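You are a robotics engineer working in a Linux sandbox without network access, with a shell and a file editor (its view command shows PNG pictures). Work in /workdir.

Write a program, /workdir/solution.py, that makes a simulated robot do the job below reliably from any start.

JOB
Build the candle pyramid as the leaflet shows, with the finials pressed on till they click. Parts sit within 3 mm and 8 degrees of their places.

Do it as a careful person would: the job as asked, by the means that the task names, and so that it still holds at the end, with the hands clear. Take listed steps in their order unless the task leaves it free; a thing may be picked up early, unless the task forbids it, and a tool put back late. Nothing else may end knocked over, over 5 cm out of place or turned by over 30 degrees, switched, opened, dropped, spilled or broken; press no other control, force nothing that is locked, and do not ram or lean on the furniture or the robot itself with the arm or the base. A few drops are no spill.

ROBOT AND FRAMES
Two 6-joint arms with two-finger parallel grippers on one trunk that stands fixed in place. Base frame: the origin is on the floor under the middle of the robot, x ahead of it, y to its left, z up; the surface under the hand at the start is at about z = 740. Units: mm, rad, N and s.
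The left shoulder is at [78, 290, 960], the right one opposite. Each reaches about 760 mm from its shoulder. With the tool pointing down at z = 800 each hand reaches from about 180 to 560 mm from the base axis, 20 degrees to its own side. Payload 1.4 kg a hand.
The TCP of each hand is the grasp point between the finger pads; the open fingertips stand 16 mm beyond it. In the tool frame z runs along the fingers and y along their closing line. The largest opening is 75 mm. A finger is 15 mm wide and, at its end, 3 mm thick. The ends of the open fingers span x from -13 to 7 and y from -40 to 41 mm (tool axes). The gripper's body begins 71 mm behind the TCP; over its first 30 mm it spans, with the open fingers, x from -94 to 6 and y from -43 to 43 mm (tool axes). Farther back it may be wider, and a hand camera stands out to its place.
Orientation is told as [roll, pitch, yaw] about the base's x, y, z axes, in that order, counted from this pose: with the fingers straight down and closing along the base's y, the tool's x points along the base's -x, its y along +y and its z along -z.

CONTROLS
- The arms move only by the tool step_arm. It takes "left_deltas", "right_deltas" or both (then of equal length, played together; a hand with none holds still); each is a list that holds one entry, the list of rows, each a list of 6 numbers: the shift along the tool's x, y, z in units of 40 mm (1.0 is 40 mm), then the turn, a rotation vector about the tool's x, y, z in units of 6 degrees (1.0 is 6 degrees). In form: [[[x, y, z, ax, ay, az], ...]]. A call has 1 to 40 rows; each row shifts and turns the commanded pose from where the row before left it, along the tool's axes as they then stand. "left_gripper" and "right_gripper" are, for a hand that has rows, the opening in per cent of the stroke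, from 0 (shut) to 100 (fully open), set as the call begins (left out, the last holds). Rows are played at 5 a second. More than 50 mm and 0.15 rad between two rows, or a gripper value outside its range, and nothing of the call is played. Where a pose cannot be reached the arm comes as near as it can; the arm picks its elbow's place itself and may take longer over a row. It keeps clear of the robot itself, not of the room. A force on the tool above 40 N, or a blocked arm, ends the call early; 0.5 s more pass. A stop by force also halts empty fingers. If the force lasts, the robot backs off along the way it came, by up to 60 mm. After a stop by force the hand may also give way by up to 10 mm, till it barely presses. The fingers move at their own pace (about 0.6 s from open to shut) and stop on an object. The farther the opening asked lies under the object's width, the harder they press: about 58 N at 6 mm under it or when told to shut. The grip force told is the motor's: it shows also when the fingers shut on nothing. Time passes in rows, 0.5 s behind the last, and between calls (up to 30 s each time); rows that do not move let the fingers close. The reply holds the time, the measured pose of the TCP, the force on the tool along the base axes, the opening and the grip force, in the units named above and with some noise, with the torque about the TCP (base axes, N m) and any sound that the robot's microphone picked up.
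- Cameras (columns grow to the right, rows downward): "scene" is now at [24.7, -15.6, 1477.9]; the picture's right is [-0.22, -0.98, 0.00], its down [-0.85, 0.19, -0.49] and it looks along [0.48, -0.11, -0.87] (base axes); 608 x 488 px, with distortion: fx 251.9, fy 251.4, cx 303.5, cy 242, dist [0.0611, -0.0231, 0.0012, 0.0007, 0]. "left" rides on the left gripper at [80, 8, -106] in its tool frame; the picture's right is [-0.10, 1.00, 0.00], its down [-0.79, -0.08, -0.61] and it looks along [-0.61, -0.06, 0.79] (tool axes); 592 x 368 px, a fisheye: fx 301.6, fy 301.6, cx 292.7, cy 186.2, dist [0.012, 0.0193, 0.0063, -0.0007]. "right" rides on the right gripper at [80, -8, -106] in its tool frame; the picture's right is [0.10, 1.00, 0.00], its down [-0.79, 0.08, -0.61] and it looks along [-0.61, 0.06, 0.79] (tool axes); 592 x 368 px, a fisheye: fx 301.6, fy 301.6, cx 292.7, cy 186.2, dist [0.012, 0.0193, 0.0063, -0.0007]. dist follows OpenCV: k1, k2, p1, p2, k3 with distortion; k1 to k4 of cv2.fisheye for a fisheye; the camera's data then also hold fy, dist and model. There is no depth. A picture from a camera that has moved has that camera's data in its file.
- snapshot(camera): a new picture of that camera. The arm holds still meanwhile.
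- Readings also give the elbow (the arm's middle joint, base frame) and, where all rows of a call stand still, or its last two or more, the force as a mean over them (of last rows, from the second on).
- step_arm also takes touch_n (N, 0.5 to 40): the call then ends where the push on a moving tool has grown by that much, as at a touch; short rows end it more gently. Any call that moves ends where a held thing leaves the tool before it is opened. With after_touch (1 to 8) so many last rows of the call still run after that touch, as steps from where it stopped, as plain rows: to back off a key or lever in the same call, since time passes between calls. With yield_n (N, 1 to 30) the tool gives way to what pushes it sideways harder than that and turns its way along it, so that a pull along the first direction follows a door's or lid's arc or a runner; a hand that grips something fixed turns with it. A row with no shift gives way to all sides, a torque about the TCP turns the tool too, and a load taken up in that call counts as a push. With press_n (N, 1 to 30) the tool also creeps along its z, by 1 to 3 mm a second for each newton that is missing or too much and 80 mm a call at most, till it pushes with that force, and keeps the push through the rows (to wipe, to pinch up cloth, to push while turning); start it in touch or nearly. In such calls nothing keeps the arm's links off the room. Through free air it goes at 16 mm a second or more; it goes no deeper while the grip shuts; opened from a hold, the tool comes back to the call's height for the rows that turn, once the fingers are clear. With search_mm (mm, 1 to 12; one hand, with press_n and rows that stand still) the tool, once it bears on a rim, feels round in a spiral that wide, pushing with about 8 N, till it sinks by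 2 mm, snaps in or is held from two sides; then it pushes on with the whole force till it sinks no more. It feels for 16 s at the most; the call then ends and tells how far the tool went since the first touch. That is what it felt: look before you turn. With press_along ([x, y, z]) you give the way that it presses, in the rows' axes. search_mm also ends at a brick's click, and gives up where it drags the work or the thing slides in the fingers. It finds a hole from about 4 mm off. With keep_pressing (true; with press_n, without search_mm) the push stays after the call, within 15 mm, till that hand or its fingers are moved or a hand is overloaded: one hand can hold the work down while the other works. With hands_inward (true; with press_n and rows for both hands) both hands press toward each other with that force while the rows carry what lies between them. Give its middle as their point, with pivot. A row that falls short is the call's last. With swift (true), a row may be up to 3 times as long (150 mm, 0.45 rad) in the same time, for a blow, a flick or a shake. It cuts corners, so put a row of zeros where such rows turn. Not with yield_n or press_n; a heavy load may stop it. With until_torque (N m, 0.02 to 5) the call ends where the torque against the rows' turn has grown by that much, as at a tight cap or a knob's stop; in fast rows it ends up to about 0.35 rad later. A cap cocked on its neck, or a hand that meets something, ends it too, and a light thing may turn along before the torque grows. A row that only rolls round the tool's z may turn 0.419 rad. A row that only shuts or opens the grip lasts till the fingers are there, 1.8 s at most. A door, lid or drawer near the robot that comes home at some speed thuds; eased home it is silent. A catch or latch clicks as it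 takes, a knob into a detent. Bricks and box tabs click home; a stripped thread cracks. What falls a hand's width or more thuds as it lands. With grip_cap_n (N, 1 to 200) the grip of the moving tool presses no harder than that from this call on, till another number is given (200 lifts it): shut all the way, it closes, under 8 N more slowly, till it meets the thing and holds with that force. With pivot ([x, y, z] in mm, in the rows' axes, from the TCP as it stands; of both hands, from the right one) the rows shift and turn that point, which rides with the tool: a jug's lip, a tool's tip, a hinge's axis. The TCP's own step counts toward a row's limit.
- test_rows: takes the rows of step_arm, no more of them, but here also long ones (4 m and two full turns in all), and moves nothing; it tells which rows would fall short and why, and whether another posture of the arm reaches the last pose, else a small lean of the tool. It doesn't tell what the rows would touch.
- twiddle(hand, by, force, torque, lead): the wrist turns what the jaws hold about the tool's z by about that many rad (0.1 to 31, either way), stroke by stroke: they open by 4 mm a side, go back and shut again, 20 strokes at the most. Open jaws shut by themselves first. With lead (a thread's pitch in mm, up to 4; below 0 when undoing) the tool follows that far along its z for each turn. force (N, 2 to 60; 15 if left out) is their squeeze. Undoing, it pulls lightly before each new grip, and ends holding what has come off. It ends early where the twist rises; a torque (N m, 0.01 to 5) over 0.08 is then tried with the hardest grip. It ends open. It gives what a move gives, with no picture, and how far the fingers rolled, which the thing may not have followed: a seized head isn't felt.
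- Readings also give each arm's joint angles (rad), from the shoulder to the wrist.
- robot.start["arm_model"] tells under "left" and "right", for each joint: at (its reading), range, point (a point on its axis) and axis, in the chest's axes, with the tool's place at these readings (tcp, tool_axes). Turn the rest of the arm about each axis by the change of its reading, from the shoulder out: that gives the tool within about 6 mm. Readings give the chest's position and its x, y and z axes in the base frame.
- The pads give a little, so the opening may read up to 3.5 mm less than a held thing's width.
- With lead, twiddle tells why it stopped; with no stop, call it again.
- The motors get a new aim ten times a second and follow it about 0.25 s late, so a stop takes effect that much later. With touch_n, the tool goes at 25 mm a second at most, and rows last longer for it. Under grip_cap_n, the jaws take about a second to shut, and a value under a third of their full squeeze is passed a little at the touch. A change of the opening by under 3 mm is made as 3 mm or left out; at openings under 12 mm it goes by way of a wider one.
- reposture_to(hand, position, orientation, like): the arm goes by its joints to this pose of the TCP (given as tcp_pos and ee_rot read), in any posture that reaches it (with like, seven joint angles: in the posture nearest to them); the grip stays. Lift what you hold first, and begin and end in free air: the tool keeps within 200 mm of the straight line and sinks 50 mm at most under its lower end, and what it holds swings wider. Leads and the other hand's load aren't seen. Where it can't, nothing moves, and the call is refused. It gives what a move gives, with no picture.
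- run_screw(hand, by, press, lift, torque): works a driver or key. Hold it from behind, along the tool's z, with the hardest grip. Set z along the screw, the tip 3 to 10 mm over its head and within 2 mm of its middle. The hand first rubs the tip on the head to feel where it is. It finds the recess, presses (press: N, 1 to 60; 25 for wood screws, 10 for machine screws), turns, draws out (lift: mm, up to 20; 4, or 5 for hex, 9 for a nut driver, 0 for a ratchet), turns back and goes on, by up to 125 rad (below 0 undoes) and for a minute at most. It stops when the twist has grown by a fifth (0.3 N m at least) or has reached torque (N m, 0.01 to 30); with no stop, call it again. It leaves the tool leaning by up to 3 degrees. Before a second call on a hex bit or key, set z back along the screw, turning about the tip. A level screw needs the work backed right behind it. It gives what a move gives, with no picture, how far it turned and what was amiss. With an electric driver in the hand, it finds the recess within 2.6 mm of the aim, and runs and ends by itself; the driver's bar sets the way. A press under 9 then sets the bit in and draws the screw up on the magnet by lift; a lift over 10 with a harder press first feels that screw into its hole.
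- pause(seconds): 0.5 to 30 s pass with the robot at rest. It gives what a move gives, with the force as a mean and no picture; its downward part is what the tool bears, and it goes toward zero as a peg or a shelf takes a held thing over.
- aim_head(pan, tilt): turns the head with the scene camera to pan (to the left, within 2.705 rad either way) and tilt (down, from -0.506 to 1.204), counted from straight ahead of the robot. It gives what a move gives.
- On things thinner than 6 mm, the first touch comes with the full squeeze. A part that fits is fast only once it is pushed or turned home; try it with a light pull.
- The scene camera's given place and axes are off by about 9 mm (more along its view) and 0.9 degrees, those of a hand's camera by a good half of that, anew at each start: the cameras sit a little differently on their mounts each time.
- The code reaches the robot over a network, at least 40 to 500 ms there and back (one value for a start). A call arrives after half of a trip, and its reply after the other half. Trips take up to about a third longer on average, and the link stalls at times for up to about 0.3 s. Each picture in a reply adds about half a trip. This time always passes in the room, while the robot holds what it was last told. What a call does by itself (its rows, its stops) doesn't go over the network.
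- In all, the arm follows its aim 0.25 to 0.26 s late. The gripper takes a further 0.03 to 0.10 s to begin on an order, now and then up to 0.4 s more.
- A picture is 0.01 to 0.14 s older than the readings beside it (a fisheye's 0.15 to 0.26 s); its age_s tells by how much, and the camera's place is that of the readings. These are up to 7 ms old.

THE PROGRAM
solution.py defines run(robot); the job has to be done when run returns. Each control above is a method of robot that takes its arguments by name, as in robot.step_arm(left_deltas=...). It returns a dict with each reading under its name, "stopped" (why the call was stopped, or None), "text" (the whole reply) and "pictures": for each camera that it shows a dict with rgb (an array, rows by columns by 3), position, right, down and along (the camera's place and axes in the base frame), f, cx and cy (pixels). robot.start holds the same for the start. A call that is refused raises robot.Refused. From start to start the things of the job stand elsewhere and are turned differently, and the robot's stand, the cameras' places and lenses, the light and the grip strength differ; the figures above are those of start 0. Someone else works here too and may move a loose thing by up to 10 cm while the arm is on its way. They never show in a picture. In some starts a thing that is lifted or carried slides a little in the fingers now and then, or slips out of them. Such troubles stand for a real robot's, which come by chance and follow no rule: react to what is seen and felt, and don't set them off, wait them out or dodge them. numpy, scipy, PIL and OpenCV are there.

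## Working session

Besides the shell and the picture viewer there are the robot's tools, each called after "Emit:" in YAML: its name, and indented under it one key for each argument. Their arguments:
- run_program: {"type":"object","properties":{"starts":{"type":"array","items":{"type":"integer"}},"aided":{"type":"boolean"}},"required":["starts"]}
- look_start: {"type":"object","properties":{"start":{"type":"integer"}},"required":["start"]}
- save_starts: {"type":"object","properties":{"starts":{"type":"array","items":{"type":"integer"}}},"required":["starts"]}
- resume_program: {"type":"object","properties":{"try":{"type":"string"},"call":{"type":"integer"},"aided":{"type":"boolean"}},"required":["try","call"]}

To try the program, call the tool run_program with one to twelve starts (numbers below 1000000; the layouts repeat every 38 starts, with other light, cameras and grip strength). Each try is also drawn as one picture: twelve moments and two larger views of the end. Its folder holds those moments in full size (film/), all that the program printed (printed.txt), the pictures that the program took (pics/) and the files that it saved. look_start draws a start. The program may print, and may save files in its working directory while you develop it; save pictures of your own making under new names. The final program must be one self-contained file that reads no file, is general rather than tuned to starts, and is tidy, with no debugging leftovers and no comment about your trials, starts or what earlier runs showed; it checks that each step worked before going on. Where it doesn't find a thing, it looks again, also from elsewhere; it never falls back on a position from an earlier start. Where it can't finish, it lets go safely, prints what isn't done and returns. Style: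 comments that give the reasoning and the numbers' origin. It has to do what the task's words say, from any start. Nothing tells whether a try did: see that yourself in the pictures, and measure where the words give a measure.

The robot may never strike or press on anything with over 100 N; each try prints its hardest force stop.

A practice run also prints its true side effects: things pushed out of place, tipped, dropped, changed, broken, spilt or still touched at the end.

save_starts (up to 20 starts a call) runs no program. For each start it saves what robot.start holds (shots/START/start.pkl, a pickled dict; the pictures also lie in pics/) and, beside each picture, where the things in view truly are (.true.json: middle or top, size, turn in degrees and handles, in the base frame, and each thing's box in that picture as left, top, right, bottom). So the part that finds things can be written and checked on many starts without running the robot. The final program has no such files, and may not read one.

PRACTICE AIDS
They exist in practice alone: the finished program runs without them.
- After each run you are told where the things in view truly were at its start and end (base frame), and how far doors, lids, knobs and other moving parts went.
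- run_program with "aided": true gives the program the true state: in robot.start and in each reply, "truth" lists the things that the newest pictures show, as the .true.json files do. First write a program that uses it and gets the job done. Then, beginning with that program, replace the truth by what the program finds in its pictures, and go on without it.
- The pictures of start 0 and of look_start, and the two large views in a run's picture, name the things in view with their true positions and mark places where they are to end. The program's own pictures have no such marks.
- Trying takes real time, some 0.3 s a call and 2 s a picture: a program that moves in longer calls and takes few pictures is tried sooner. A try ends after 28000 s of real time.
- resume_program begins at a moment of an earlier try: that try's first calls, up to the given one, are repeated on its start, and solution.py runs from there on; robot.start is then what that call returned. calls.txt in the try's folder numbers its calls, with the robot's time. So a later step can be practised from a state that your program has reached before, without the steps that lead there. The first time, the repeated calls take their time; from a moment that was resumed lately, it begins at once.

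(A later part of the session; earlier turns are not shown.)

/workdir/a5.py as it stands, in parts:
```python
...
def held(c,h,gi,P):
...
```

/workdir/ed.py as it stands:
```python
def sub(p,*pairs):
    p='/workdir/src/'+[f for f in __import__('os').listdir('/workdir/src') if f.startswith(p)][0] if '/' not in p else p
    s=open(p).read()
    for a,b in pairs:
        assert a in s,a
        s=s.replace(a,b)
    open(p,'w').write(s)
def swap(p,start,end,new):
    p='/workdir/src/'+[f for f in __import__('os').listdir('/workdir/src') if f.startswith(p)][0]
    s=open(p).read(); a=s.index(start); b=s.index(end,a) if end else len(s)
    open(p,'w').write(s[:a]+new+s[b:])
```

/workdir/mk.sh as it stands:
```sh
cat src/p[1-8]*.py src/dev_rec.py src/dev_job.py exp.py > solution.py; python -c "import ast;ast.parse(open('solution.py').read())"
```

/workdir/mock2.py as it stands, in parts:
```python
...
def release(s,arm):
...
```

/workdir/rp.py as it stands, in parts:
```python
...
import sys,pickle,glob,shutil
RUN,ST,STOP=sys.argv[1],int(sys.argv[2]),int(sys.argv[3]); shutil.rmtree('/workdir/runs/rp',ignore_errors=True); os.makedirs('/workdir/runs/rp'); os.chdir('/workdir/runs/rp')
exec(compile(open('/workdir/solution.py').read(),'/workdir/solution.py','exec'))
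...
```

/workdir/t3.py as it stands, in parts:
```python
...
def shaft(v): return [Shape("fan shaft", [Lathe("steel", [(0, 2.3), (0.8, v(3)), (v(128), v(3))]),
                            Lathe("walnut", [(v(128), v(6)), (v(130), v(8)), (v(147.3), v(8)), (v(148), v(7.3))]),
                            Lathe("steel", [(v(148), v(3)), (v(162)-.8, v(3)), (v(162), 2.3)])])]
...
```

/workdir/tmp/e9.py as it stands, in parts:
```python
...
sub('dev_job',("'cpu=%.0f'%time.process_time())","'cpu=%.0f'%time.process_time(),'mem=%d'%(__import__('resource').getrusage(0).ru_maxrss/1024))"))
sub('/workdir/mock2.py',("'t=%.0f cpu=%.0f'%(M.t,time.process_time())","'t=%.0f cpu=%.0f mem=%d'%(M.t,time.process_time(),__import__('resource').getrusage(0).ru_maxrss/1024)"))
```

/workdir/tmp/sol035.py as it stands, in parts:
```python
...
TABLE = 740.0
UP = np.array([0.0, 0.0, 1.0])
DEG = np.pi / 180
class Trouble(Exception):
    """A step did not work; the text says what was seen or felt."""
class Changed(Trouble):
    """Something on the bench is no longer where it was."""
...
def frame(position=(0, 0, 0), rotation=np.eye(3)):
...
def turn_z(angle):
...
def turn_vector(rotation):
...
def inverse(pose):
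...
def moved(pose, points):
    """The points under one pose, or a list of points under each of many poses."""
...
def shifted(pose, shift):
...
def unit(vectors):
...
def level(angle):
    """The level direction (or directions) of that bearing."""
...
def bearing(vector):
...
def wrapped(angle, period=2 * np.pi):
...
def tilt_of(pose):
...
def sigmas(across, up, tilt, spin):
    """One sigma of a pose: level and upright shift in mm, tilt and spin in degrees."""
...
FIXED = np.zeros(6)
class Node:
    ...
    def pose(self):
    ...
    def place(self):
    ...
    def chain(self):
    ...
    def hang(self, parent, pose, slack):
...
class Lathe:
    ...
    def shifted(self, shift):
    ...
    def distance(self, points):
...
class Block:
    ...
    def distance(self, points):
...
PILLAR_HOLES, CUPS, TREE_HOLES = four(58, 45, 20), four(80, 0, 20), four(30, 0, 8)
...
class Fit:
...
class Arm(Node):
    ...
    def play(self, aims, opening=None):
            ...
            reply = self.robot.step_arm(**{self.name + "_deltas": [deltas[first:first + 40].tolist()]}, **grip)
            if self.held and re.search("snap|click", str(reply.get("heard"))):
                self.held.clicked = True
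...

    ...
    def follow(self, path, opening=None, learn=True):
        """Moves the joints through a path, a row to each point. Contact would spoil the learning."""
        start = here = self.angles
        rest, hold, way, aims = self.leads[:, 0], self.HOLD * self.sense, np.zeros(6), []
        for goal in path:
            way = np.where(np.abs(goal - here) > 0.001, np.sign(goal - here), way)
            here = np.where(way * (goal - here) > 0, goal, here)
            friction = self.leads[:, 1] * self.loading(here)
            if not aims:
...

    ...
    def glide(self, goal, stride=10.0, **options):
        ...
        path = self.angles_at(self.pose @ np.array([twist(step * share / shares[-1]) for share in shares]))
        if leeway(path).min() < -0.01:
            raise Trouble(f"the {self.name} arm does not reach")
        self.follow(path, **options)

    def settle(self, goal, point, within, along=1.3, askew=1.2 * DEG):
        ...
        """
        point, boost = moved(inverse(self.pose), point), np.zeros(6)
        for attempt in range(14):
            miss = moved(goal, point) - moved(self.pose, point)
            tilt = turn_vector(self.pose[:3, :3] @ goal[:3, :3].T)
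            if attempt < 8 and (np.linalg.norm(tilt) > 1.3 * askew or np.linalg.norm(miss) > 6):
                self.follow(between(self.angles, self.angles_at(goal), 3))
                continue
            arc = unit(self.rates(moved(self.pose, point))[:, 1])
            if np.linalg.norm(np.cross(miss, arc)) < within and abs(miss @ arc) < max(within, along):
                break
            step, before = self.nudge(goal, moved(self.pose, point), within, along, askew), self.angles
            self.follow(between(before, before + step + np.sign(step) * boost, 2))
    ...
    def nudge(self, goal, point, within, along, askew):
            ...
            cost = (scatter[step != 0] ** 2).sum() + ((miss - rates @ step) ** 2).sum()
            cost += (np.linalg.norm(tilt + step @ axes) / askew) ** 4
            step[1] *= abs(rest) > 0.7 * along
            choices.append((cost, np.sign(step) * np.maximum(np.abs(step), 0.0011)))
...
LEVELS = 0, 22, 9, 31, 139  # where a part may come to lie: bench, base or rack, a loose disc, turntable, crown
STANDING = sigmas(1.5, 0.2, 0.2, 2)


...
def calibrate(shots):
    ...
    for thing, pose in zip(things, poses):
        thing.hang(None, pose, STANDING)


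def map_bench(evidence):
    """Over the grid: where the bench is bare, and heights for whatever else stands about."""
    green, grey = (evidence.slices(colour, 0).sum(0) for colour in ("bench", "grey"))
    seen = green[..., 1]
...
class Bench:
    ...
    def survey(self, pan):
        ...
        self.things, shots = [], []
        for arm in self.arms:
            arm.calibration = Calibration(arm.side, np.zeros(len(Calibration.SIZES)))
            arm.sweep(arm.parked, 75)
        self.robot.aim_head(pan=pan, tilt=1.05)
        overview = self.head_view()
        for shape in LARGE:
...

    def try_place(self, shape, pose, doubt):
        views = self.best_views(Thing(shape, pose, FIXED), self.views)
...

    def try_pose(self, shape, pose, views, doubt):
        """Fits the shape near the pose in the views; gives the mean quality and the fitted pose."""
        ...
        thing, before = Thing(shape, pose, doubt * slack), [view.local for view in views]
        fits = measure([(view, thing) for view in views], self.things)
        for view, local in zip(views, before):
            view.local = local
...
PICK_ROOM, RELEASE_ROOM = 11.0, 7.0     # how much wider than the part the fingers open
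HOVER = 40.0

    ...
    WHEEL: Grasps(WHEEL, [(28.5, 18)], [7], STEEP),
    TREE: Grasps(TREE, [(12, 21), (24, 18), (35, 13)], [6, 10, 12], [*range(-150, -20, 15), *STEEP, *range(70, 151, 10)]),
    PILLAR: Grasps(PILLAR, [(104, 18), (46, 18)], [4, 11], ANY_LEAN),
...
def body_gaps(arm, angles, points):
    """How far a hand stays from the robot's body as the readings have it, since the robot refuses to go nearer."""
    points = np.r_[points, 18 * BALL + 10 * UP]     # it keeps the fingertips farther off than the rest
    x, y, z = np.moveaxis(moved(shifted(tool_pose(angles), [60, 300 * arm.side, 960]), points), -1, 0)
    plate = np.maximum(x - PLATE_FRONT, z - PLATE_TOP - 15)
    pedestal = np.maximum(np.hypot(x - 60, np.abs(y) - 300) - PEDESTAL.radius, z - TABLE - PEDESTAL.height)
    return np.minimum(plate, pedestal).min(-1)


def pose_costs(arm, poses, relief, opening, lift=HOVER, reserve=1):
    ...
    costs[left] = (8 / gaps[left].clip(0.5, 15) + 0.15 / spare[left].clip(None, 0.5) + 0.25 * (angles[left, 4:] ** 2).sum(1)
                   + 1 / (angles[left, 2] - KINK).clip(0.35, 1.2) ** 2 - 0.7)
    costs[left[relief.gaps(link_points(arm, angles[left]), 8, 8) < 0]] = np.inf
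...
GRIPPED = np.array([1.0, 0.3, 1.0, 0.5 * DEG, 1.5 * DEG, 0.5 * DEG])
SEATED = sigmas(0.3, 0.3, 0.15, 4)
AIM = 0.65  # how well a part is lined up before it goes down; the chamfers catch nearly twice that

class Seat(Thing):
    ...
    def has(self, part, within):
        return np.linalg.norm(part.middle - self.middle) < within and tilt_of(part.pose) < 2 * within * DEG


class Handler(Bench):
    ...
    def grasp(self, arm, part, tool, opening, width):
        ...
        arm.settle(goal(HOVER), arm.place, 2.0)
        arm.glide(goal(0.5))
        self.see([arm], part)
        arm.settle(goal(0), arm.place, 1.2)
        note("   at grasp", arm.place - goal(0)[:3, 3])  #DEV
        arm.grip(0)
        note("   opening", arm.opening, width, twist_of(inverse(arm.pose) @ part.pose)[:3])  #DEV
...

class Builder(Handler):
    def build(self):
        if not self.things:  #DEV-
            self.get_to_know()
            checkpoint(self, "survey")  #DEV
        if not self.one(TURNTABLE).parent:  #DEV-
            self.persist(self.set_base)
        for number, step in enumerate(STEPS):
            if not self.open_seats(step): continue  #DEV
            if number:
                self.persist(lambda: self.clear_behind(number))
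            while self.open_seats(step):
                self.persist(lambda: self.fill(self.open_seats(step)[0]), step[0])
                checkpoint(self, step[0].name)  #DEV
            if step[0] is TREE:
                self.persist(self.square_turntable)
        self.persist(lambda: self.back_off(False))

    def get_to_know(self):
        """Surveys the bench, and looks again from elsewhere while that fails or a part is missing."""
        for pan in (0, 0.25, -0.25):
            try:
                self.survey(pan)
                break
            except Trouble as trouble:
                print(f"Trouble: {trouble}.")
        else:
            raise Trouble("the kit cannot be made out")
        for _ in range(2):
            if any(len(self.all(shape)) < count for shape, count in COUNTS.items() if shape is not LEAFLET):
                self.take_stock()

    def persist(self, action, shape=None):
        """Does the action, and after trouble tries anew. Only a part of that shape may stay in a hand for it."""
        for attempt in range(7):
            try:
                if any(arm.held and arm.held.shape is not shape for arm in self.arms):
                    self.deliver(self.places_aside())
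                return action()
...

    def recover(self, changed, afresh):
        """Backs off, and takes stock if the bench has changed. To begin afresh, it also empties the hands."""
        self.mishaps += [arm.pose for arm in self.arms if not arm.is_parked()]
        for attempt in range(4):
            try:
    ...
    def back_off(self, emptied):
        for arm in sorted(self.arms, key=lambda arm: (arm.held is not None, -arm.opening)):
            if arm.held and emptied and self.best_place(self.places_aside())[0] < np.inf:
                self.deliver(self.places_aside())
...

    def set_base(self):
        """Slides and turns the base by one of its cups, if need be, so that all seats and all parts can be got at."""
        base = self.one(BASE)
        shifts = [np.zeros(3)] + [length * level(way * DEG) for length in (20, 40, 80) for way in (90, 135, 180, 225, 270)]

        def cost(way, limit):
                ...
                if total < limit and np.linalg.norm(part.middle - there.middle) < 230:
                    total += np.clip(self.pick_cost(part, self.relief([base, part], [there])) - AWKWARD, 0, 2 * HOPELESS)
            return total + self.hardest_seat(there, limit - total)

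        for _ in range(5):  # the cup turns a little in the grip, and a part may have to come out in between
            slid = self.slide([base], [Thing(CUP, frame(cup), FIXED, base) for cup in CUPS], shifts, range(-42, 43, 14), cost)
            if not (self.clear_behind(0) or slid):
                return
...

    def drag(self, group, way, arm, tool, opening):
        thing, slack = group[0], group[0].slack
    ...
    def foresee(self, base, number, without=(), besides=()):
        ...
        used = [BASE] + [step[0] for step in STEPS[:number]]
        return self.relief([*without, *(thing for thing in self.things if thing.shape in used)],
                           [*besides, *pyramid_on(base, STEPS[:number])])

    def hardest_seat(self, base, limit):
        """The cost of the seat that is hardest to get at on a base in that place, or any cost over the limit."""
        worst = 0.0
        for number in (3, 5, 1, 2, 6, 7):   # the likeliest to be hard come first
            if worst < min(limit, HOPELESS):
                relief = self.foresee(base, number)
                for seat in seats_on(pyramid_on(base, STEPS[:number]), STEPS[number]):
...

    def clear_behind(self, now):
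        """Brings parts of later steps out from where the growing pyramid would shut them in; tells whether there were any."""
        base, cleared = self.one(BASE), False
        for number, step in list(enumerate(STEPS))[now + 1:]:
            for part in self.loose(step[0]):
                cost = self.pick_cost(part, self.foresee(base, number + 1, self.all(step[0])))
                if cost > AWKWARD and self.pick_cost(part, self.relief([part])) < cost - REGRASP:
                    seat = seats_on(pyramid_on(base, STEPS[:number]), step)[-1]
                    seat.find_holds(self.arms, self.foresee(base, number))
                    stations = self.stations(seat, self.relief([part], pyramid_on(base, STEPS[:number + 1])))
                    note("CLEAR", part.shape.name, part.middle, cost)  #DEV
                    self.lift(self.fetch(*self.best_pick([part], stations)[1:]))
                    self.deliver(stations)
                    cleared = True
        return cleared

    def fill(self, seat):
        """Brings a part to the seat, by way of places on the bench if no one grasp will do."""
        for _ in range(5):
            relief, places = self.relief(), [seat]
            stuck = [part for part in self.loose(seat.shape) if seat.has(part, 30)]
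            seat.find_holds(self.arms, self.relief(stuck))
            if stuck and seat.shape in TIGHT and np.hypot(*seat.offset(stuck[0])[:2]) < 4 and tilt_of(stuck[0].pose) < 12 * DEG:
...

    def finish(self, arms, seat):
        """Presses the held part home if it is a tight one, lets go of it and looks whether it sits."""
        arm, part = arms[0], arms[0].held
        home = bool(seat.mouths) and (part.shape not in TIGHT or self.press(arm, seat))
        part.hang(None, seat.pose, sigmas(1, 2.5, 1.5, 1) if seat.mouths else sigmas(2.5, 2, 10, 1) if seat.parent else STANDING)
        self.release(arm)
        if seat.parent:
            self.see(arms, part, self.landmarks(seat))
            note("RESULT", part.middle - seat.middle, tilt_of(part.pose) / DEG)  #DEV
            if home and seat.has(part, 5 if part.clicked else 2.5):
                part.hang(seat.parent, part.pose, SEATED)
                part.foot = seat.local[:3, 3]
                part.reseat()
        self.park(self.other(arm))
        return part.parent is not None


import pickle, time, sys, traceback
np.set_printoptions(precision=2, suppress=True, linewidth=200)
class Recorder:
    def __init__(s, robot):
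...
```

```bash
cd /workdir && cp -r src tmp/src_bak3 && cat > tmp/e44.py <<'E'
import sys; sys.path.insert(0,'/workdir')
from ed import *
sub('p4',
('''        """Moves the joints through a path, a row to each point. Contact would spoil the learning."""
        start = here = self.angles
''','''        """Moves the joints through a path, a row to each point. Contact would spoil the learning."""
        start = here = self.angles
        if leeway(np.array(path)).min() < min(leeway(start), 0) - 0.01:
            raise Trouble(f"the {self.name} arm does not reach")
        if self.held and self.held.clicked and np.any(path != start):
            raise Trouble(f"the {self.held.shape.name} has snapped on early")
'''),
('''        if leeway(path).min() < -0.01:
            raise Trouble(f"the {self.name} arm does not reach")
        self.follow(path, **options)
''','''        # A joint with hardly any way to go would stray farther than that, so it stays locked.
        self.follow(np.where(np.abs(path - self.angles).max(0) < 0.004, self.angles, path), **options)
'''),
('''        point, boost = moved(inverse(self.pose), point), np.zeros(6)
        for attempt in range(14):
            miss = moved(goal, point) - moved(self.pose, point)
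            tilt = turn_vector(self.pose[:3, :3] @ goal[:3, :3].T)
            if attempt < 8 and (np.linalg.norm(tilt) > 1.3 * askew or np.linalg.norm(miss) > 6):
                self.follow(between(self.angles, self.angles_at(goal), 3))
                continue
            arc = unit(self.rates(moved(self.pose, point))[:, 1])
            if np.linalg.norm(np.cross(miss, arc)) < within and abs(miss @ arc) < max(within, along):
                break
''','''        point, boost, leads, misses = moved(inverse(self.pose), point), np.zeros(6), self.leads.copy(), []
        for attempt in range(14):
            miss = moved(goal, point) - moved(self.pose, point)
            tilt = turn_vector(self.pose[:3, :3] @ goal[:3, :3].T)
            misses.append(miss)
            if attempt > 2 and np.linalg.norm(miss) > 3 + 2 * np.ptp(misses[-4:], axis=0).max():
                self.leads = leads
                raise Trouble(f"something is in the {self.name} hand's way")
            if attempt < 8 and (np.linalg.norm(tilt) > 1.3 * askew or np.linalg.norm(miss) > 6):
                self.follow(between(self.angles, self.angles_at(goal), 3))
                continue
            # The more nudges have missed, the likelier the next one makes it worse.
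            arc, enough = unit(self.rates(moved(self.pose, point))[:, 1]), within * (1 + (attempt / 10) ** 3)
            if np.linalg.norm(np.cross(miss, arc)) < enough and abs(miss @ arc) < max(enough, along):
                break
'''),
('''            cost += (np.linalg.norm(tilt + step @ axes) / askew) ** 4
''','''            cost += (np.linalg.norm(tilt + step @ axes) / askew) ** 4 + 100 * (leeway(self.angles + step) < 0)
'''))
sub('p6',
('HOVER = 40.0','HOVER = 48.0    # over a grasp; the fingertips then clear a pillar\'s top by 13'),
('[(12, 21), (24, 18), (35, 13)]','[(15, 21), (24, 18), (35, 13)]'),
('''    points = np.r_[points, 18 * BALL + 10 * UP]     # it keeps the fingertips farther off than the rest
    x, y, z = np.moveaxis(moved(shifted(tool_pose(angles), [60, 300 * arm.side, 960]), points), -1, 0)
    plate = np.maximum(x - PLATE_FRONT, z - PLATE_TOP - 15)
    pedestal = np.maximum(np.hypot(x - 60, np.abs(y) - 300) - PEDESTAL.radius, z - TABLE - PEDESTAL.height)
    return np.minimum(plate, pedestal).min(-1)
''','''    # Besides the hand itself it keeps two balls clear, one round the fingertips and one round their roots.
    points, radii = np.r_[points, [(0, 0, 10), (-44, 0, -30)]], np.r_[np.zeros(len(points)), 17, 45]
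    x, y, z = np.moveaxis(moved(shifted(tool_pose(angles), [60, 300 * arm.side, 960]), points), -1, 0)
    plate = x - PLATE_FRONT, z - PLATE_TOP - 15
    pedestal = np.hypot(x - 60, np.abs(y) - 300) - PEDESTAL.radius, z - TABLE - PEDESTAL.height
    return (np.linalg.norm(np.clip([plate, pedestal], 0, None), axis=1).min(0) - radii).min(-1)
'''),
('''+ 1 / (angles[left, 2] - KINK).clip(0.35, 1.2) ** 2 - 0.7)''','''+ (0.9 / (angles[left, 2] - KINK).clip(0.45, 1.2)) ** 4 - 0.3)'''))
sub('p7',
('''        return np.linalg.norm(part.middle - self.middle) < within and tilt_of(part.pose) < 2 * within * DEG
''','''        x, y, z = part.middle - self.middle     # it cannot be too low, so that is mostly the look's error
        return np.linalg.norm([x, y, max(z, -0.4 * z)]) < within and tilt_of(part.pose) < 2 * within * DEG
'''),
('''        arm.glide(goal(0.5))
        self.see([arm], part)
''','''        arm.glide(goal(0.5))
        # In the shade between the fingers a dark part shows only faintly.
        if not self.look([arm], [self.whole(part)])[0, 0] > 0.6 * GOOD:
            raise Trouble(f"the {part.shape.name} is not between the fingers")
'''))
sub('p5',
('''                thing.hang(None, pose, STANDING)
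                self.things += group
            else: note("  gone", thing.shape.name, thing.middle, quality)  #DEV
''','''                thing.hang(None, pose, STANDING)
                self.things += group
            else: note("  gone", thing.shape.name, thing.middle, quality)  #DEV
        for part in self.fallen():
            self.things = [thing for thing in self.things if part not in thing.chain()]
'''),
('''    def try_place(self''','''    def fallen(self):
        """The slim parts of the pyramid that the latest pictures ought to show and do not."""
        def quality(part):
            views = [view for view in self.best_views(part, self.views) if visible(view, part, self.things) > 0.4]
            return max([self.try_pose(part.shape, part.pose, [view], 0.12, part)[0] for view in views], default=GOOD)

        note("  fallen", *["%s%d" % (part.shape.name[:2], 100 * quality(part)) for part in self.things if part.foot is not None and part.shape.lying])  #DEV
        return [part for part in self.things if part.foot is not None and part.shape.lying and quality(part) < 0.65 * GOOD]

    def try_place(self'''),
('''    def try_pose(self, shape, pose, views, doubt):''','''    def try_pose(self, shape, pose, views, doubt, itself=None):'''),
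('''        fits = measure([(view, thing) for view in views], self.things)
        for view, local''','''        fits = measure([(view, thing) for view in views], [other for other in self.things if other is not itself])
        for view, local'''))
E
python tmp/e44.py; cat rp.py | head -60; cat mall.sh
```

```text
"""Replays recorded replies from a checkpoint. usage: rp.py RUN STATE STOP [script]; log in tmp/rp"""
import os; os.environ['OMP_NUM_THREADS']='1'; os.environ['OPENBLAS_NUM_THREADS']='1'
import sys,pickle,glob,shutil
RUN,ST,STOP=sys.argv[1],int(sys.argv[2]),int(sys.argv[3]); shutil.rmtree('/workdir/runs/rp',ignore_errors=True); os.makedirs('/workdir/runs/rp'); os.chdir('/workdir/runs/rp')
exec(compile(open('/workdir/solution.py').read(),'/workdir/solution.py','exec'))
src=open('/workdir/d2.py').read(); exec(src[src.index('def rec('):src.index('class Replay')])
class End(BaseException): pass
class Rep:
    class Refused(Exception): pass
    def __init__(s): s.d,s.L=rec(RUN); s.n=ST; s.start=with_rgb(s.d,s.L[0][2]); s.time=0
    def __getattr__(s,name):
        if name.startswith('__'): raise AttributeError(name)
        def call(**k):
            if name=='snapshot':
                while not(s.L[s.n+1][0]==name and s.L[s.n+1][1]==k):
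                    s.n+=1
                    if s.L[s.n][0]=='step_arm': note('   SKIP'); [a.read(s.L[s.n][2]) for a in b.arms if a.name+'_deltas' in s.L[s.n][1]]
            elif 0 in [v for a,v in k.items() if 'gripper' in a]:
                while 0 not in [v for a,v in s.L[s.n+1][1].items() if 'gripper' in a]: s.n+=1
            elif s.L[s.n+1][0]!=name: note('   EXTRA'); return dict(s.last,text='',stopped=None)
            s.n+=1
            if s.n>STOP: raise End
            r=s.L[s.n][2]; s.truth=r.get('truth') or s.__dict__.get('truth')
            if name!='snapshot': s.last=r
            return with_rgb(s.d,r)
        return call
CLOCK[0]=R=Rep()
if ST:
    b=Unpick(open(f'{R.d}/state{ST}.pkl','rb')).load()
    for k,v in Builder(R).__dict__.items(): b.__dict__.setdefault(k,v)
else: b=Builder(R)
checkpoint=lambda b,l='':note('CHECKPOINT',l)
def go(f=None):
    try: (f or b.build)()
    except End: pass
if len(sys.argv)>4: exec(open('/workdir/'+sys.argv[4]).read())
else: go()
# mall.sh N...
cd /workdir; printf '%s\n' "$@" | xargs -P2 -I{} sh -c 'python mock2.py {} >/dev/null 2>&1'
for n in "$@"; do echo -n "== $n: "; grep "base move" tmp/m$n/log.txt | tail -1 | awk '{$1="";print}' | tr -d '\n'; grep -E "^ *[0-9]+ .*(FETCH|TROUBLE|DONE|CLEAR|station)|^[A-Za-z]*Error" tmp/m$n/log.txt | sed -E 's/^ *[0-9]+ +//; s/FETCH (..)[a-z ]*for \[[^]]*\] cost ([0-9inf]*).*/\1\2/; s/deliver station.*/S/; s/ +/ /g' | tr '\n' ' '; grep CHECKP tmp/m$n/log.txt | tail -1 | grep -o "cpu=.*"; done
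```

```bash
cd /workdir && cat > tmp/e45.py <<'E'
import sys; sys.path.insert(0,'/workdir')
from ed import *
sub('p5',
('''            return max([self.try_pose(part.shape, part.pose, [view], 0.12, part)[0] for view in views], default=GOOD)
''','''            return max([fit.quality for fit in measure([(view, double(part, 2 * SEATED)) for view in views], self.things)] or [GOOD])
'''),
(', doubt, itself=None):',', doubt):'),
('[other for other in self.things if other is not itself])','self.things)'),
('STANDING = sigmas(1.5, 0.2, 0.2, 2)\n','STANDING, SEATED = sigmas(1.5, 0.2, 0.2, 2), sigmas(0.3, 0.3, 0.15, 4)\n'))
sub('p7',('SEATED = sigmas(0.3, 0.3, 0.15, 4)\n',''),
('''and tilt_of(part.pose) < 2 * within * DEG
''','''and tilt_of(part.pose) < 2 * within * DEG

    def keep(self, part):
        """Counts the part as built in here."""
        part.hang(self.parent, part.pose, SEATED)
        part.foot = self.local[:3, 3]
        part.reseat()
'''))
swap('p8','class Builder(Handler):','    def get_to_know','''class Builder(Handler):
    site = np.zeros(3)  # where the base was last found to stand well
    ready_for = None    # the number of the step that the bench was last made ready for

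    def build(self):
        if not self.things:  #DEV-
            self.get_to_know()
            checkpoint(self, "survey")  #DEV
        for _ in range(40):     # twice the number of parts, since some may have to be set again
            if not self.persist():
                return
        raise Trouble("parts keep coming off")

    def advance(self, thorough):
        """Sets the next part in the leaflet's order and tells whether there was one. If not, the hands go clear."""
        for number, step in enumerate(STEPS):
            if self.open_seats(step):
                if any(arm.held and arm.held.shape is not step[0] for arm in self.arms):
                    self.deliver(self.places_aside())
                if thorough and not any(arm.held for arm in self.arms):
                    self.prepare(number)
                self.fill(self.open_seats(step)[0])
                checkpoint(self, step[0].name)  #DEV
                return True
        self.back_off(True)
        return False

    def prepare(self, number):
        if np.linalg.norm(self.one(BASE).place - self.site) > 15:
            self.set_base(number)
        elif number != self.ready_for:
            self.clear_behind(number)
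        self.site = self.one(BASE).place
        if number != self.ready_for and STEPS[number][0] is PILLAR:
            self.square_turntable()
        self.ready_for = number

''')
swap('p8','    def persist(','    def recover(','''    def persist(self):
        """Advances by one part, and after trouble tries anew. The last tries leave out what only prepares."""
        for attempt in range(9):
            try:
                return self.advance(attempt < 5)
            except Trouble as trouble:
                print(f"Trouble: {trouble}.")
                note("TROUBLE", trouble); trouble_hook(self)  #DEV
                self.recover(isinstance(trouble, Changed), attempt % 3 == 2)
        raise Trouble("too many tries have failed")

''')
sub('p8',
('''        self.mishaps += [arm.pose for arm in self.arms if not arm.is_parked()]
''','''        for arm in self.arms:
            if not arm.is_parked():
                self.mishaps.append(arm.pose)
                arm.doubt += np.diag([0.004, 0.004]) ** 2   # a contact may have taught it wrong leads
'''),
('''            if arm.held and emptied and''','''            if arm.held and arm.held.clicked:
                seats = [seat for step in STEPS if step[0] is arm.held.shape for seat in seats_on(self.things, step)]
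                self.finish([arm], min(seats, key=lambda seat: np.linalg.norm(seat.offset(arm.held))))
            if arm.held and emptied and'''),
('''    def set_base(self):''','''    def set_base(self, number):'''),
('''for length in (20, 40, 80) for way in (90, 135, 180, 225, 270)]
''','''for length in (20, 40, 60, 85, 115) for way in range(90, 271, 30)]
        group = [base] + [thing for thing in self.things if base in thing.chain()[1:]]
'''),
('self.relief([base, part], [there])','self.relief([*group, part], [there])'),
('self.hardest_seat(there, limit - total)','self.hardest_seat(there, number, limit - total)'),
('slid = self.slide([base], [','slid = self.slide(group, ['),
('if not (self.clear_behind(0) or slid):','if not (self.clear_behind(number) or slid):'),
('''*(thing for thing in self.things if thing.shape in used)],''','''*(thing for thing in self.things if thing.shape in used or thing.foot is not None)],'''),
('''    def hardest_seat(self, base, limit):
        """The cost of the seat that is hardest to get at on a base in that place, or any cost over the limit."""''',
'''    def hardest_seat(self, base, now, limit):
        """The cost of the hardest seat from this step on, on a base in that place, or any cost over the limit."""'''),
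('''            if worst < min(limit, HOPELESS):
                relief =''','''            if number >= now and worst < min(limit, HOPELESS):
                relief ='''))
swap('p8','    def finish(',None,'''    def finish(self, arms, seat):
        """Presses the held part home if it is a tight one, lets go of it and looks whether it sits."""
        arm, part = arms[0], arms[0].held
        home = not seat.mouths or part.shape not in TIGHT or part.clicked or self.press(arm, seat)
        part.hang(None, seat.pose, sigmas(1, 2.5, 1.5, 1) if seat.mouths else sigmas(2.5, 2, 10, 1) if seat.parent else STANDING)
        if part.clicked:
            seat.keep(part)
        self.release(arm)
        if seat.parent:
            self.see(arms, part, self.landmarks(seat))
            note("RESULT", part.middle - seat.middle, tilt_of(part.pose) / DEG)  #DEV
            if seat.mouths and seat.has(part, 2.5 if home else 1.2):
                seat.keep(part)
            for other in self.fallen():
                raise Changed(f"a {other.shape.name} does not show in the pyramid")
        self.park(self.other(arm))
        return part.parent is not None


''')
sub('p4',('''            if self.held and re.search("snap|click", str(reply.get("heard"))):''','''            if self.held and self.held.shape is FINIAL and re.search("snap|click", str(reply.get("heard"))):'''))
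E
python tmp/e45.py; cat mock2.py; grep -h HEARD runs/03[3-5]_*/log.txt | awk '{print $3,$4,$5}' | sort | uniq -c
```

```text
"""Runs solution.py's job on a saved survey with a friction-band arm and no vision. usage: mock2.py N"""
import os; os.environ['OMP_NUM_THREADS']='1'; os.environ['OPENBLAS_NUM_THREADS']='1'
import sys,pickle
N=sys.argv[1]; os.makedirs(f'/workdir/tmp/m{N}',exist_ok=True); os.chdir(f'/workdir/tmp/m{N}')
exec(compile(open('/workdir/solution.py').read(),'/workdir/solution.py','exec'))
rng=np.random.default_rng(0); B=[None]
class Mock:
    class Refused(Exception): pass
    def __init__(s):
        s.start=pickle.load(open(f'/workdir/shots/{int(N)%38}/start.pkl','rb')); s.t=0
        s.q={h:Arm(s,h).motors for h in('left','right')}; s.P={h:tool_pose(q) for h,q in s.q.items()}; s.o={h:75. for h in s.q}; s.w=18
    def rep(s):
        r=dict(text='',heard='snap',stopped=None,time_s=s.t,pictures={})
        for h,f in(('left',-1),('right',1)):
            q=s.q[h]; P=tool_pose(q); r[h+'_tcp_pos']=P[:3,3]+[60,-300*f,960]; r[h+'_ee_rot']=Rotation.from_matrix(P[:3,:3]@attitude(0,0)).as_euler('xyz')
            r[h+'_joint angles']=[f*q[0],q[1],0,q[2],q[3],f*q[4]+np.pi/2,f*q[5]]; r[h+'_opening']=s.o[h]; r[h+'_wrist_force']=[0,0,0]
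        return r
    def step_arm(s,**k):
        s.t+=.7; F=np.array([0.0135, 0.024, 0.018, 0.024, 0.022, 0.017])
        for h in s.q:
            e=rng.normal(size=3)*.3
            if h+'_gripper' in k: s.o[h]=k[h+'_gripper']*.75 or s.w-1.5
            for row in k.get(h+'_deltas',[[]])[0]:
                row=np.array(row); assert np.linalg.norm(row[:3])<1.25 and np.linalg.norm(row[3:])<1.43
                s.P[h]=s.P[h]@twist(row*np.repeat([40,6*DEG],3)); a=tool_angles(shifted(s.P[h],e)); s.q[h]=np.clip(s.q[h],a-F,a+F); s.t+=.2
        return s.rep()
    def pause(s,**k): return s.rep()
    aim_head=pause
def survey(b,pan):
    d=pickle.load(open(f'/workdir/tmp/survey_{N}.pkl','rb')); b.clutter=d['clutter']; b.bare=d['bare']; b.errors=[0]; S={s.name:s for s in ALL_SHAPES}
    b.things=[Thing(S[k],p,STANDING) for k,p in d['things']]
    for a,(c,m) in zip(b.arms,d['cal']): a.calibration=Calibration(a.side,c if len(c)==22 else np.r_[c[:10],0,0,0,c[16:]]); a.mount=m; a.drop_trim(); a.sweep(a.parked)
Bench.survey=survey; Handler.look=lambda s,arms,sub,*a,**k:np.full((len(sub),len(arms)),.8); M=Mock(); _pick=Handler.grasp; Handler.identify=lambda *a:None
def pick(s,arm,part,tool,opening,width): M.w=width; _pick(s,arm,part,tool,opening,width)
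Handler.grasp=pick; checkpoint=lambda b,l='':note('CHECKPOINT',l,'t=%.0f cpu=%.0f mem=%d'%(M.t,time.process_time(),__import__('resource').getrusage(0).ru_maxrss/1024)); _place=Handler.place; _rel=Handler.release; LAST=[None]
def place(s,arm,seat,spin): LAST[0]=seat.pose@spin; return _place(s,arm,seat,spin)
def release(s,arm):
    p=arm.held; _rel(s,arm)
    if p: p.local=LAST[0]

if os.path.exists('/workdir/mock_more.py'): exec(open('/workdir/mock_more.py').read())
run(M)
      5 None None row
      5 None stopped in
      2 pop None 
     44 snap None 
      2 thud None 
```

```bash
cd /workdir && cat mock_more.py; cat > tmp/e46.py <<'E'
import sys; sys.path.insert(0,'/workdir')
from ed import *
sub('p8',('''            for other in self.fallen():
                raise Changed(f"a {other.shape.name} does not show in the pyramid")
''','''            if self.fallen():
                raise Changed("a part of the pyramid does not show")
'''))
sub('/workdir/mock2.py',("heard='snap'","heard='snap' if s.pushing else None"),("class Mock:\n","class Mock:\n    pushing=False\n"),
("if os.path.exists('/workdir/mock_more.py')","""_push=Arm.push
def push(s,*a):
    M.pushing=True; _push(s,*a); M.pushing=False
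Arm.push=push; Bench.fallen=lambda s:[]; Bench.take_stock=lambda s:None
if os.path.exists('/workdir/mock_more.py')"""))
E
python tmp/e46.py; bash mk.sh; time bash mall.sh 2 11
```

```text
def trouble_hook(b):
    r=b.relief(); h=r.layers[0][100:900,200:1200]; im=cv2.applyColorMap(np.uint8(np.clip(np.sqrt(h.clip(0))*17,0,255)),cv2.COLORMAP_TURBO)[::-1,::-1].copy()
    for t in b.things:
        if t.parent is None and t.shape in GRASPS:
            c=Holds(b.arms,t,b.relief([t])).costs.min()
            if c>20:
                c0=Holds(b.arms,t,Relief([],b.clutter*0)).costs.min()
                note('HARD',t.shape.name,t.middle.round(),t.pose[:3,2].round(1),c,c0); cv2.circle(im,(int(500-t.middle[1]),int(900-t.middle[0])),30,(255,255,255),2)
    cv2.putText(im,N,(10,60),0,2,(255,255,255),3); cv2.imwrite('map.png',im); traceback.print_exc(file=LOG); raise RuntimeError('stop')
== 2:  base move base [0. 0. 0.] -42.00 54.29 4.41tu2 tr2 tr2 tr2 tr18 S tr3 pi2 pi1 pi2 pi2 ca5 ca5 ca1 ca1 cr2 fi4 fi4 fi5 fiinf TROUBLE no part for this step can be got at RuntimeError: stop cpu=70 mem=314
== 11:  base move base [-51.96 30. 0. ] 42.00 51.82 4.32tu2 tr2 tr3 tr4 trinf TROUBLE no part for this step can be got at RuntimeError: stop cpu=106 mem=268
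real	1m56.443s
user	3m3.017s
sys	0m5.666s
```

```bash
cd /workdir && grep -h "HARD\|CLEAR\|base now" tmp/m2/log.txt tmp/m11/log.txt; python -c "
import cv2,numpy as np
a=[cv2.imread('tmp/m%d/map.png'%n)[50:,150:900] for n in (2,11)]; cv2.imwrite('tmp/a.png',np.hstack(a))"; ls tmp/survey_*.pkl | tr '\n' ' '; ls shots | tr '\n' ' '
```

```text
  12   base now [592.31 -91.23 740.03] 47.68
 429 HARD finial [ 719. -150.  748.] [-1.   0.1 -0.1] inf 13.43
  12   base now [538.45  42.67 740.04] 42.34
 103 HARD tree [719.  42. 767.] [-0.  0.  1.] inf 8.36
 103 HARD finial [742. -67. 748.] [-0.4  0.9 -0.1] inf inf
tmp/survey_0.pkl tmp/survey_1.pkl tmp/survey_11.pkl tmp/survey_13.pkl tmp/survey_16.pkl tmp/survey_18.pkl tmp/survey_2.pkl tmp/survey_22.pkl tmp/survey_25.pkl tmp/survey_28.pkl tmp/survey_3.pkl tmp/survey_31.pkl tmp/survey_35.pkl tmp/survey_5.pkl tmp/survey_7.pkl 0 1 10 11 12 13 14 15 16 17 18 19 2 20 21 22 23 24 25 26 27 28 29 3 30 31 32 33 34 35 36 37 4 5 6 7 8 9 
```

View /workdir/tmp/a.png

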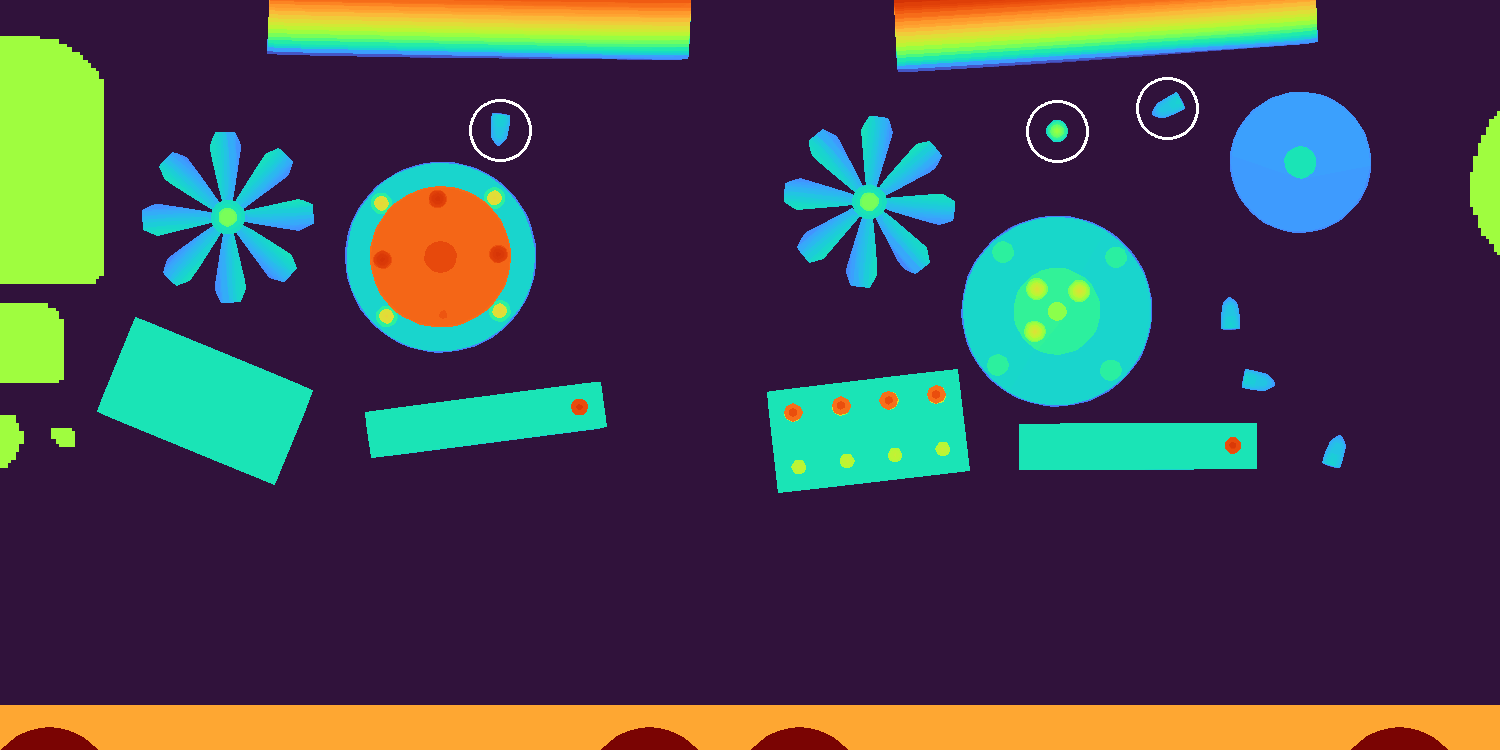

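```bash
cd /workdir && cat > tmp/e47.py <<'E'
import sys; sys.path.insert(0,'/workdir')
from ed import *
swap('p8','    def set_base(','    def drag(','''    def set_base(self, number):
        """Slides and turns the base by one of its cups, if need be, so that all seats and all parts can be got at."""
        base = self.one(BASE)
        group = [base] + [thing for thing in self.things if base in thing.chain()[1:]]
        for _ in range(7):  # the cup turns a little in the grip, and parts may have to be moved in between
            parts = [part for shape in (FINIAL, TREE, TURNTABLE, CROWN, WHEEL) for part in self.loose(shape)]
            move = self.plan_base(group, parts, number)
            blocking = swept(parts, base, move[0]) if move else []
            if blocking:
                self.move_aside(blocking[0], *carried([base], move[0]))
                continue
            if move:
                self.drag(group, *move)
            if not (self.clear_behind(number) or move):
                return

    def plan_base(self, group, parts, number):
        """The best move for the base, if any is worth while. The parts can be taken out of its way."""
        base, small = group[0], sorted((part for part in parts if part.shape.is_small), key=lambda part: -part.middle[0])
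        now = {part: self.pick_cost(part, self.relief([part])) for part in parts}
        at_best = {part: np.clip(self.pick_cost(part, self.relief([*group, part])), AWKWARD, 3 * HOPELESS) for part in small}

        def cost(way, limit):
            there, gone = Thing(BASE, way @ base.pose, FIXED), swept(parts, base, way)
            total = sum(2 * REGRASP + now[part] for part in gone)
            for part in small:
                if total < limit and part not in gone and np.linalg.norm(part.middle - there.middle) < 250:
                    then = self.pick_cost(part, self.relief([*group, *gone, part], [there]))
                    total += np.clip(then, at_best[part], 3 * HOPELESS) - at_best[part]
            return total + self.hardest_seat(there, number, limit - total)

        shifts = [np.zeros(3)] + [length * level(way * DEG) for length in (20, 40, 60, 85, 115) for way in range(90, 271, 30)]
        cups = [Thing(CUP, frame(cup), FIXED, base) for cup in CUPS]
        return self.plan_slide(group, cups, shifts, range(-42, 43, 14), cost, parts)

    def shift_rack(self, part):
        """Makes room for a part by sliding the long rack, by less than what would count as out of place."""
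        for rack in self.all(LONG_RACK):
            riders = [shaft for shaft in self.loose(SHAFT) if LONG_RACK.distance(moved(inverse(rack.pose), shaft.place[None]))[0] < 1]
            home, group = self.homes.setdefault(rack, rack.place), [rack, *riders, *self.all(SLEEVE)]
            shifts = [home - rack.place + length * level(way * DEG) for length in (25, 40) for way in range(0, 360, 45)]
            bars = [Thing(BAR, frame([0, y, 0], turn_z(90 * DEG)), FIXED, rack) for y in (-30, 0, 30)]
            move = self.plan_slide(group, bars, shifts, [0],
                                   lambda way, limit: self.pick_cost(part, self.relief([part, *group], carried(group, way))))
            if move:
                self.drag(group, *move)

    def square_turntable(self):
        """Turns the turntable back by one of its trees, since setting them may have spun it."""
        turntable, trees = self.one(TURNTABLE), self.all(TREE)
        for _ in range(3):
            spin = -wrapped(bearing(turntable.local[:3, 0]), 90 * DEG) / DEG
            note("SPIN", spin)  #DEV
            move = abs(spin) > 3 and self.plan_slide([turntable, *trees], trees, [np.zeros(3)], [spin],
                                                     lambda way, limit: HOPELESS * np.allclose(way, np.eye(4)))
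            if not move:
                return
            self.drag([turntable, *trees], *move)

    def plan_slide(self, group, handles, shifts, spins, cost, movable=()):
        """The move of a thing, with what stands in it, that lowers the cost most for the least effort, if one does."""
        thing, fixed, others, whole = group[0], self.relief([*group, *movable]), self.relief(group), self.relief()
        holds = [Holds(self.arms, handle, whole, picking=False) for handle in handles]
        tools, openings = np.reshape([each.tools for each in holds], (-1, 4, 4)), np.ravel([each.openings for each in holds])
        moves = [(1 + np.linalg.norm(shift) / 70 + (spin / 35) ** 2, shift, spin * DEG) for shift in shifts for spin in spins]
        least, best = cost(np.eye(4), np.inf), None
        for effort, shift, spin in sorted(moves, key=lambda move: move[0]):
            shares = np.linspace(0, 1, 5)
            ways = frame(thing.place + shares[:, None] * shift, turn_z(shares * spin)) @ frame(-thing.place)
            gaps = fixed.gaps(moved(ways @ thing.pose, thing.shape.skin), below=-1.0)
            if effort + 1.5 > least or gaps.min() < min(gaps[0], 11):
                continue
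            total = effort + cost(ways[-1], least - effort)
            if total < least:
                drags = np.stack([each.costs for each in holds], 1).reshape(2, -1)
                for (arm, each), way in itertools.product(zip(self.arms, drags), ways[2::2]):
                    each[each < np.inf] += pose_costs(arm, way @ tools[each < np.inf], others, openings.max())
                if drags.min() < np.inf:
                    which, grasp = np.unravel_index(drags.argmin(), drags.shape)
                    least, best = total, (ways[-1], self.arms[which], tools[grasp], openings[grasp])
                    note("  base move", thing.shape.name, shift, spin / DEG, total - effort, drags.min())  #DEV
        return best

''')
swap('p8','    def clear_behind(','    def fill(','''    def clear_behind(self, now):
        """Brings parts of later steps out from where the growing pyramid would shut them in; tells whether there were any."""
        base, cleared = self.one(BASE), False
        for number, step in list(enumerate(STEPS))[now + 1:]:
            for part in self.loose(step[0]):
                cost = self.pick_cost(part, self.foresee(base, number + 1, self.all(step[0])))
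                if cost > AWKWARD and self.pick_cost(part, self.relief([part])) < cost - REGRASP:
                    self.move_aside(part, base)
                    cleared = True
        return cleared

    def move_aside(self, part, base):
        """Puts the part where it can be got at when its turn comes, with the pyramid growing on that base."""
        number = [step[0] for step in STEPS].index(part.shape)
        seat = seats_on(pyramid_on(base, STEPS[:number]), STEPS[number])[-1]
        seat.find_holds(self.arms, self.foresee(base, number))
        stations = self.stations(seat, self.relief([part], pyramid_on(base, STEPS[:number + 1])))
        note("CLEAR", part.shape.name, part.middle.round())  #DEV
        self.lift(self.fetch(*self.best_pick([part], stations)[1:]))
        self.deliver(stations)

''')
sub('p8',('''class Builder(Handler):''','''def swept(parts, base, way):
    """The parts that the base would brush on that move."""
    centres = np.linspace(base.place, moved(way, base.place), 5)[:, :2]
    gaps = [cKDTree(moved(part.pose, part.shape.skin)[:, :2]).query(centres)[0] - BASE.radius for part in parts]
    return [part for part, gap in zip(parts, gaps) if gap.min() < min(gap[0] - 0.5, 11)]


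class Builder(Handler):'''))
E
python tmp/e47.py; bash mk.sh; time bash mall.sh 2 11 31 25
```

```text
== 2:  base move base [-30. 51.96 0. ] 42.00 2.07 4.26CLEAR tree [478. -52. 749.] S CLEAR vane wheel [632. 122. 763.] S tu2 tr2 tr3 tr3 tr10 S tr2 pi2 pi1 pi1 pi1 ca3 ca3 ca1 ca1 cr2 fi4 fi4 fi6 fi17 fa2 va3 DONE cpu=305 mem=359
== 11:  base move base [-34.64 -20. 0. ] 42.00 3.38 4.69tu2 tr2 tr3 tr3 tr14 pi2 pi1 pi2 pi1 ca3 ca3 ca1 ca2 cr2 fi4 fi4 fi16 S fi3 fiinf TROUBLE no part for this step can be got at RuntimeError: stop cpu=163 mem=328
== 31:  base move base [0. 0. 0.] -42.00 3.98 4.42tu2 tr3 tr2 tr2 tr2 pi2 pi1 pi2 pi2 ca11 ca5 ca2 ca2 cr2 fi4 fi5 fi7 fi12 fa2 va5 DONE cpu=147 mem=325
== 25:  base move base [-20. -34.64 0. ] -42.00 2.27 4.34tu2 tr2 tr3 tr3 tr2 pi2 pi2 pi1 pi1 ca4 ca3 ca2 ca1 cr5 fi8 fi8 fi10 fi11 fa2 va3 DONE cpu=184 mem=324
real	8m13.264s
user	13m16.197s
sys	0m6.483s
```

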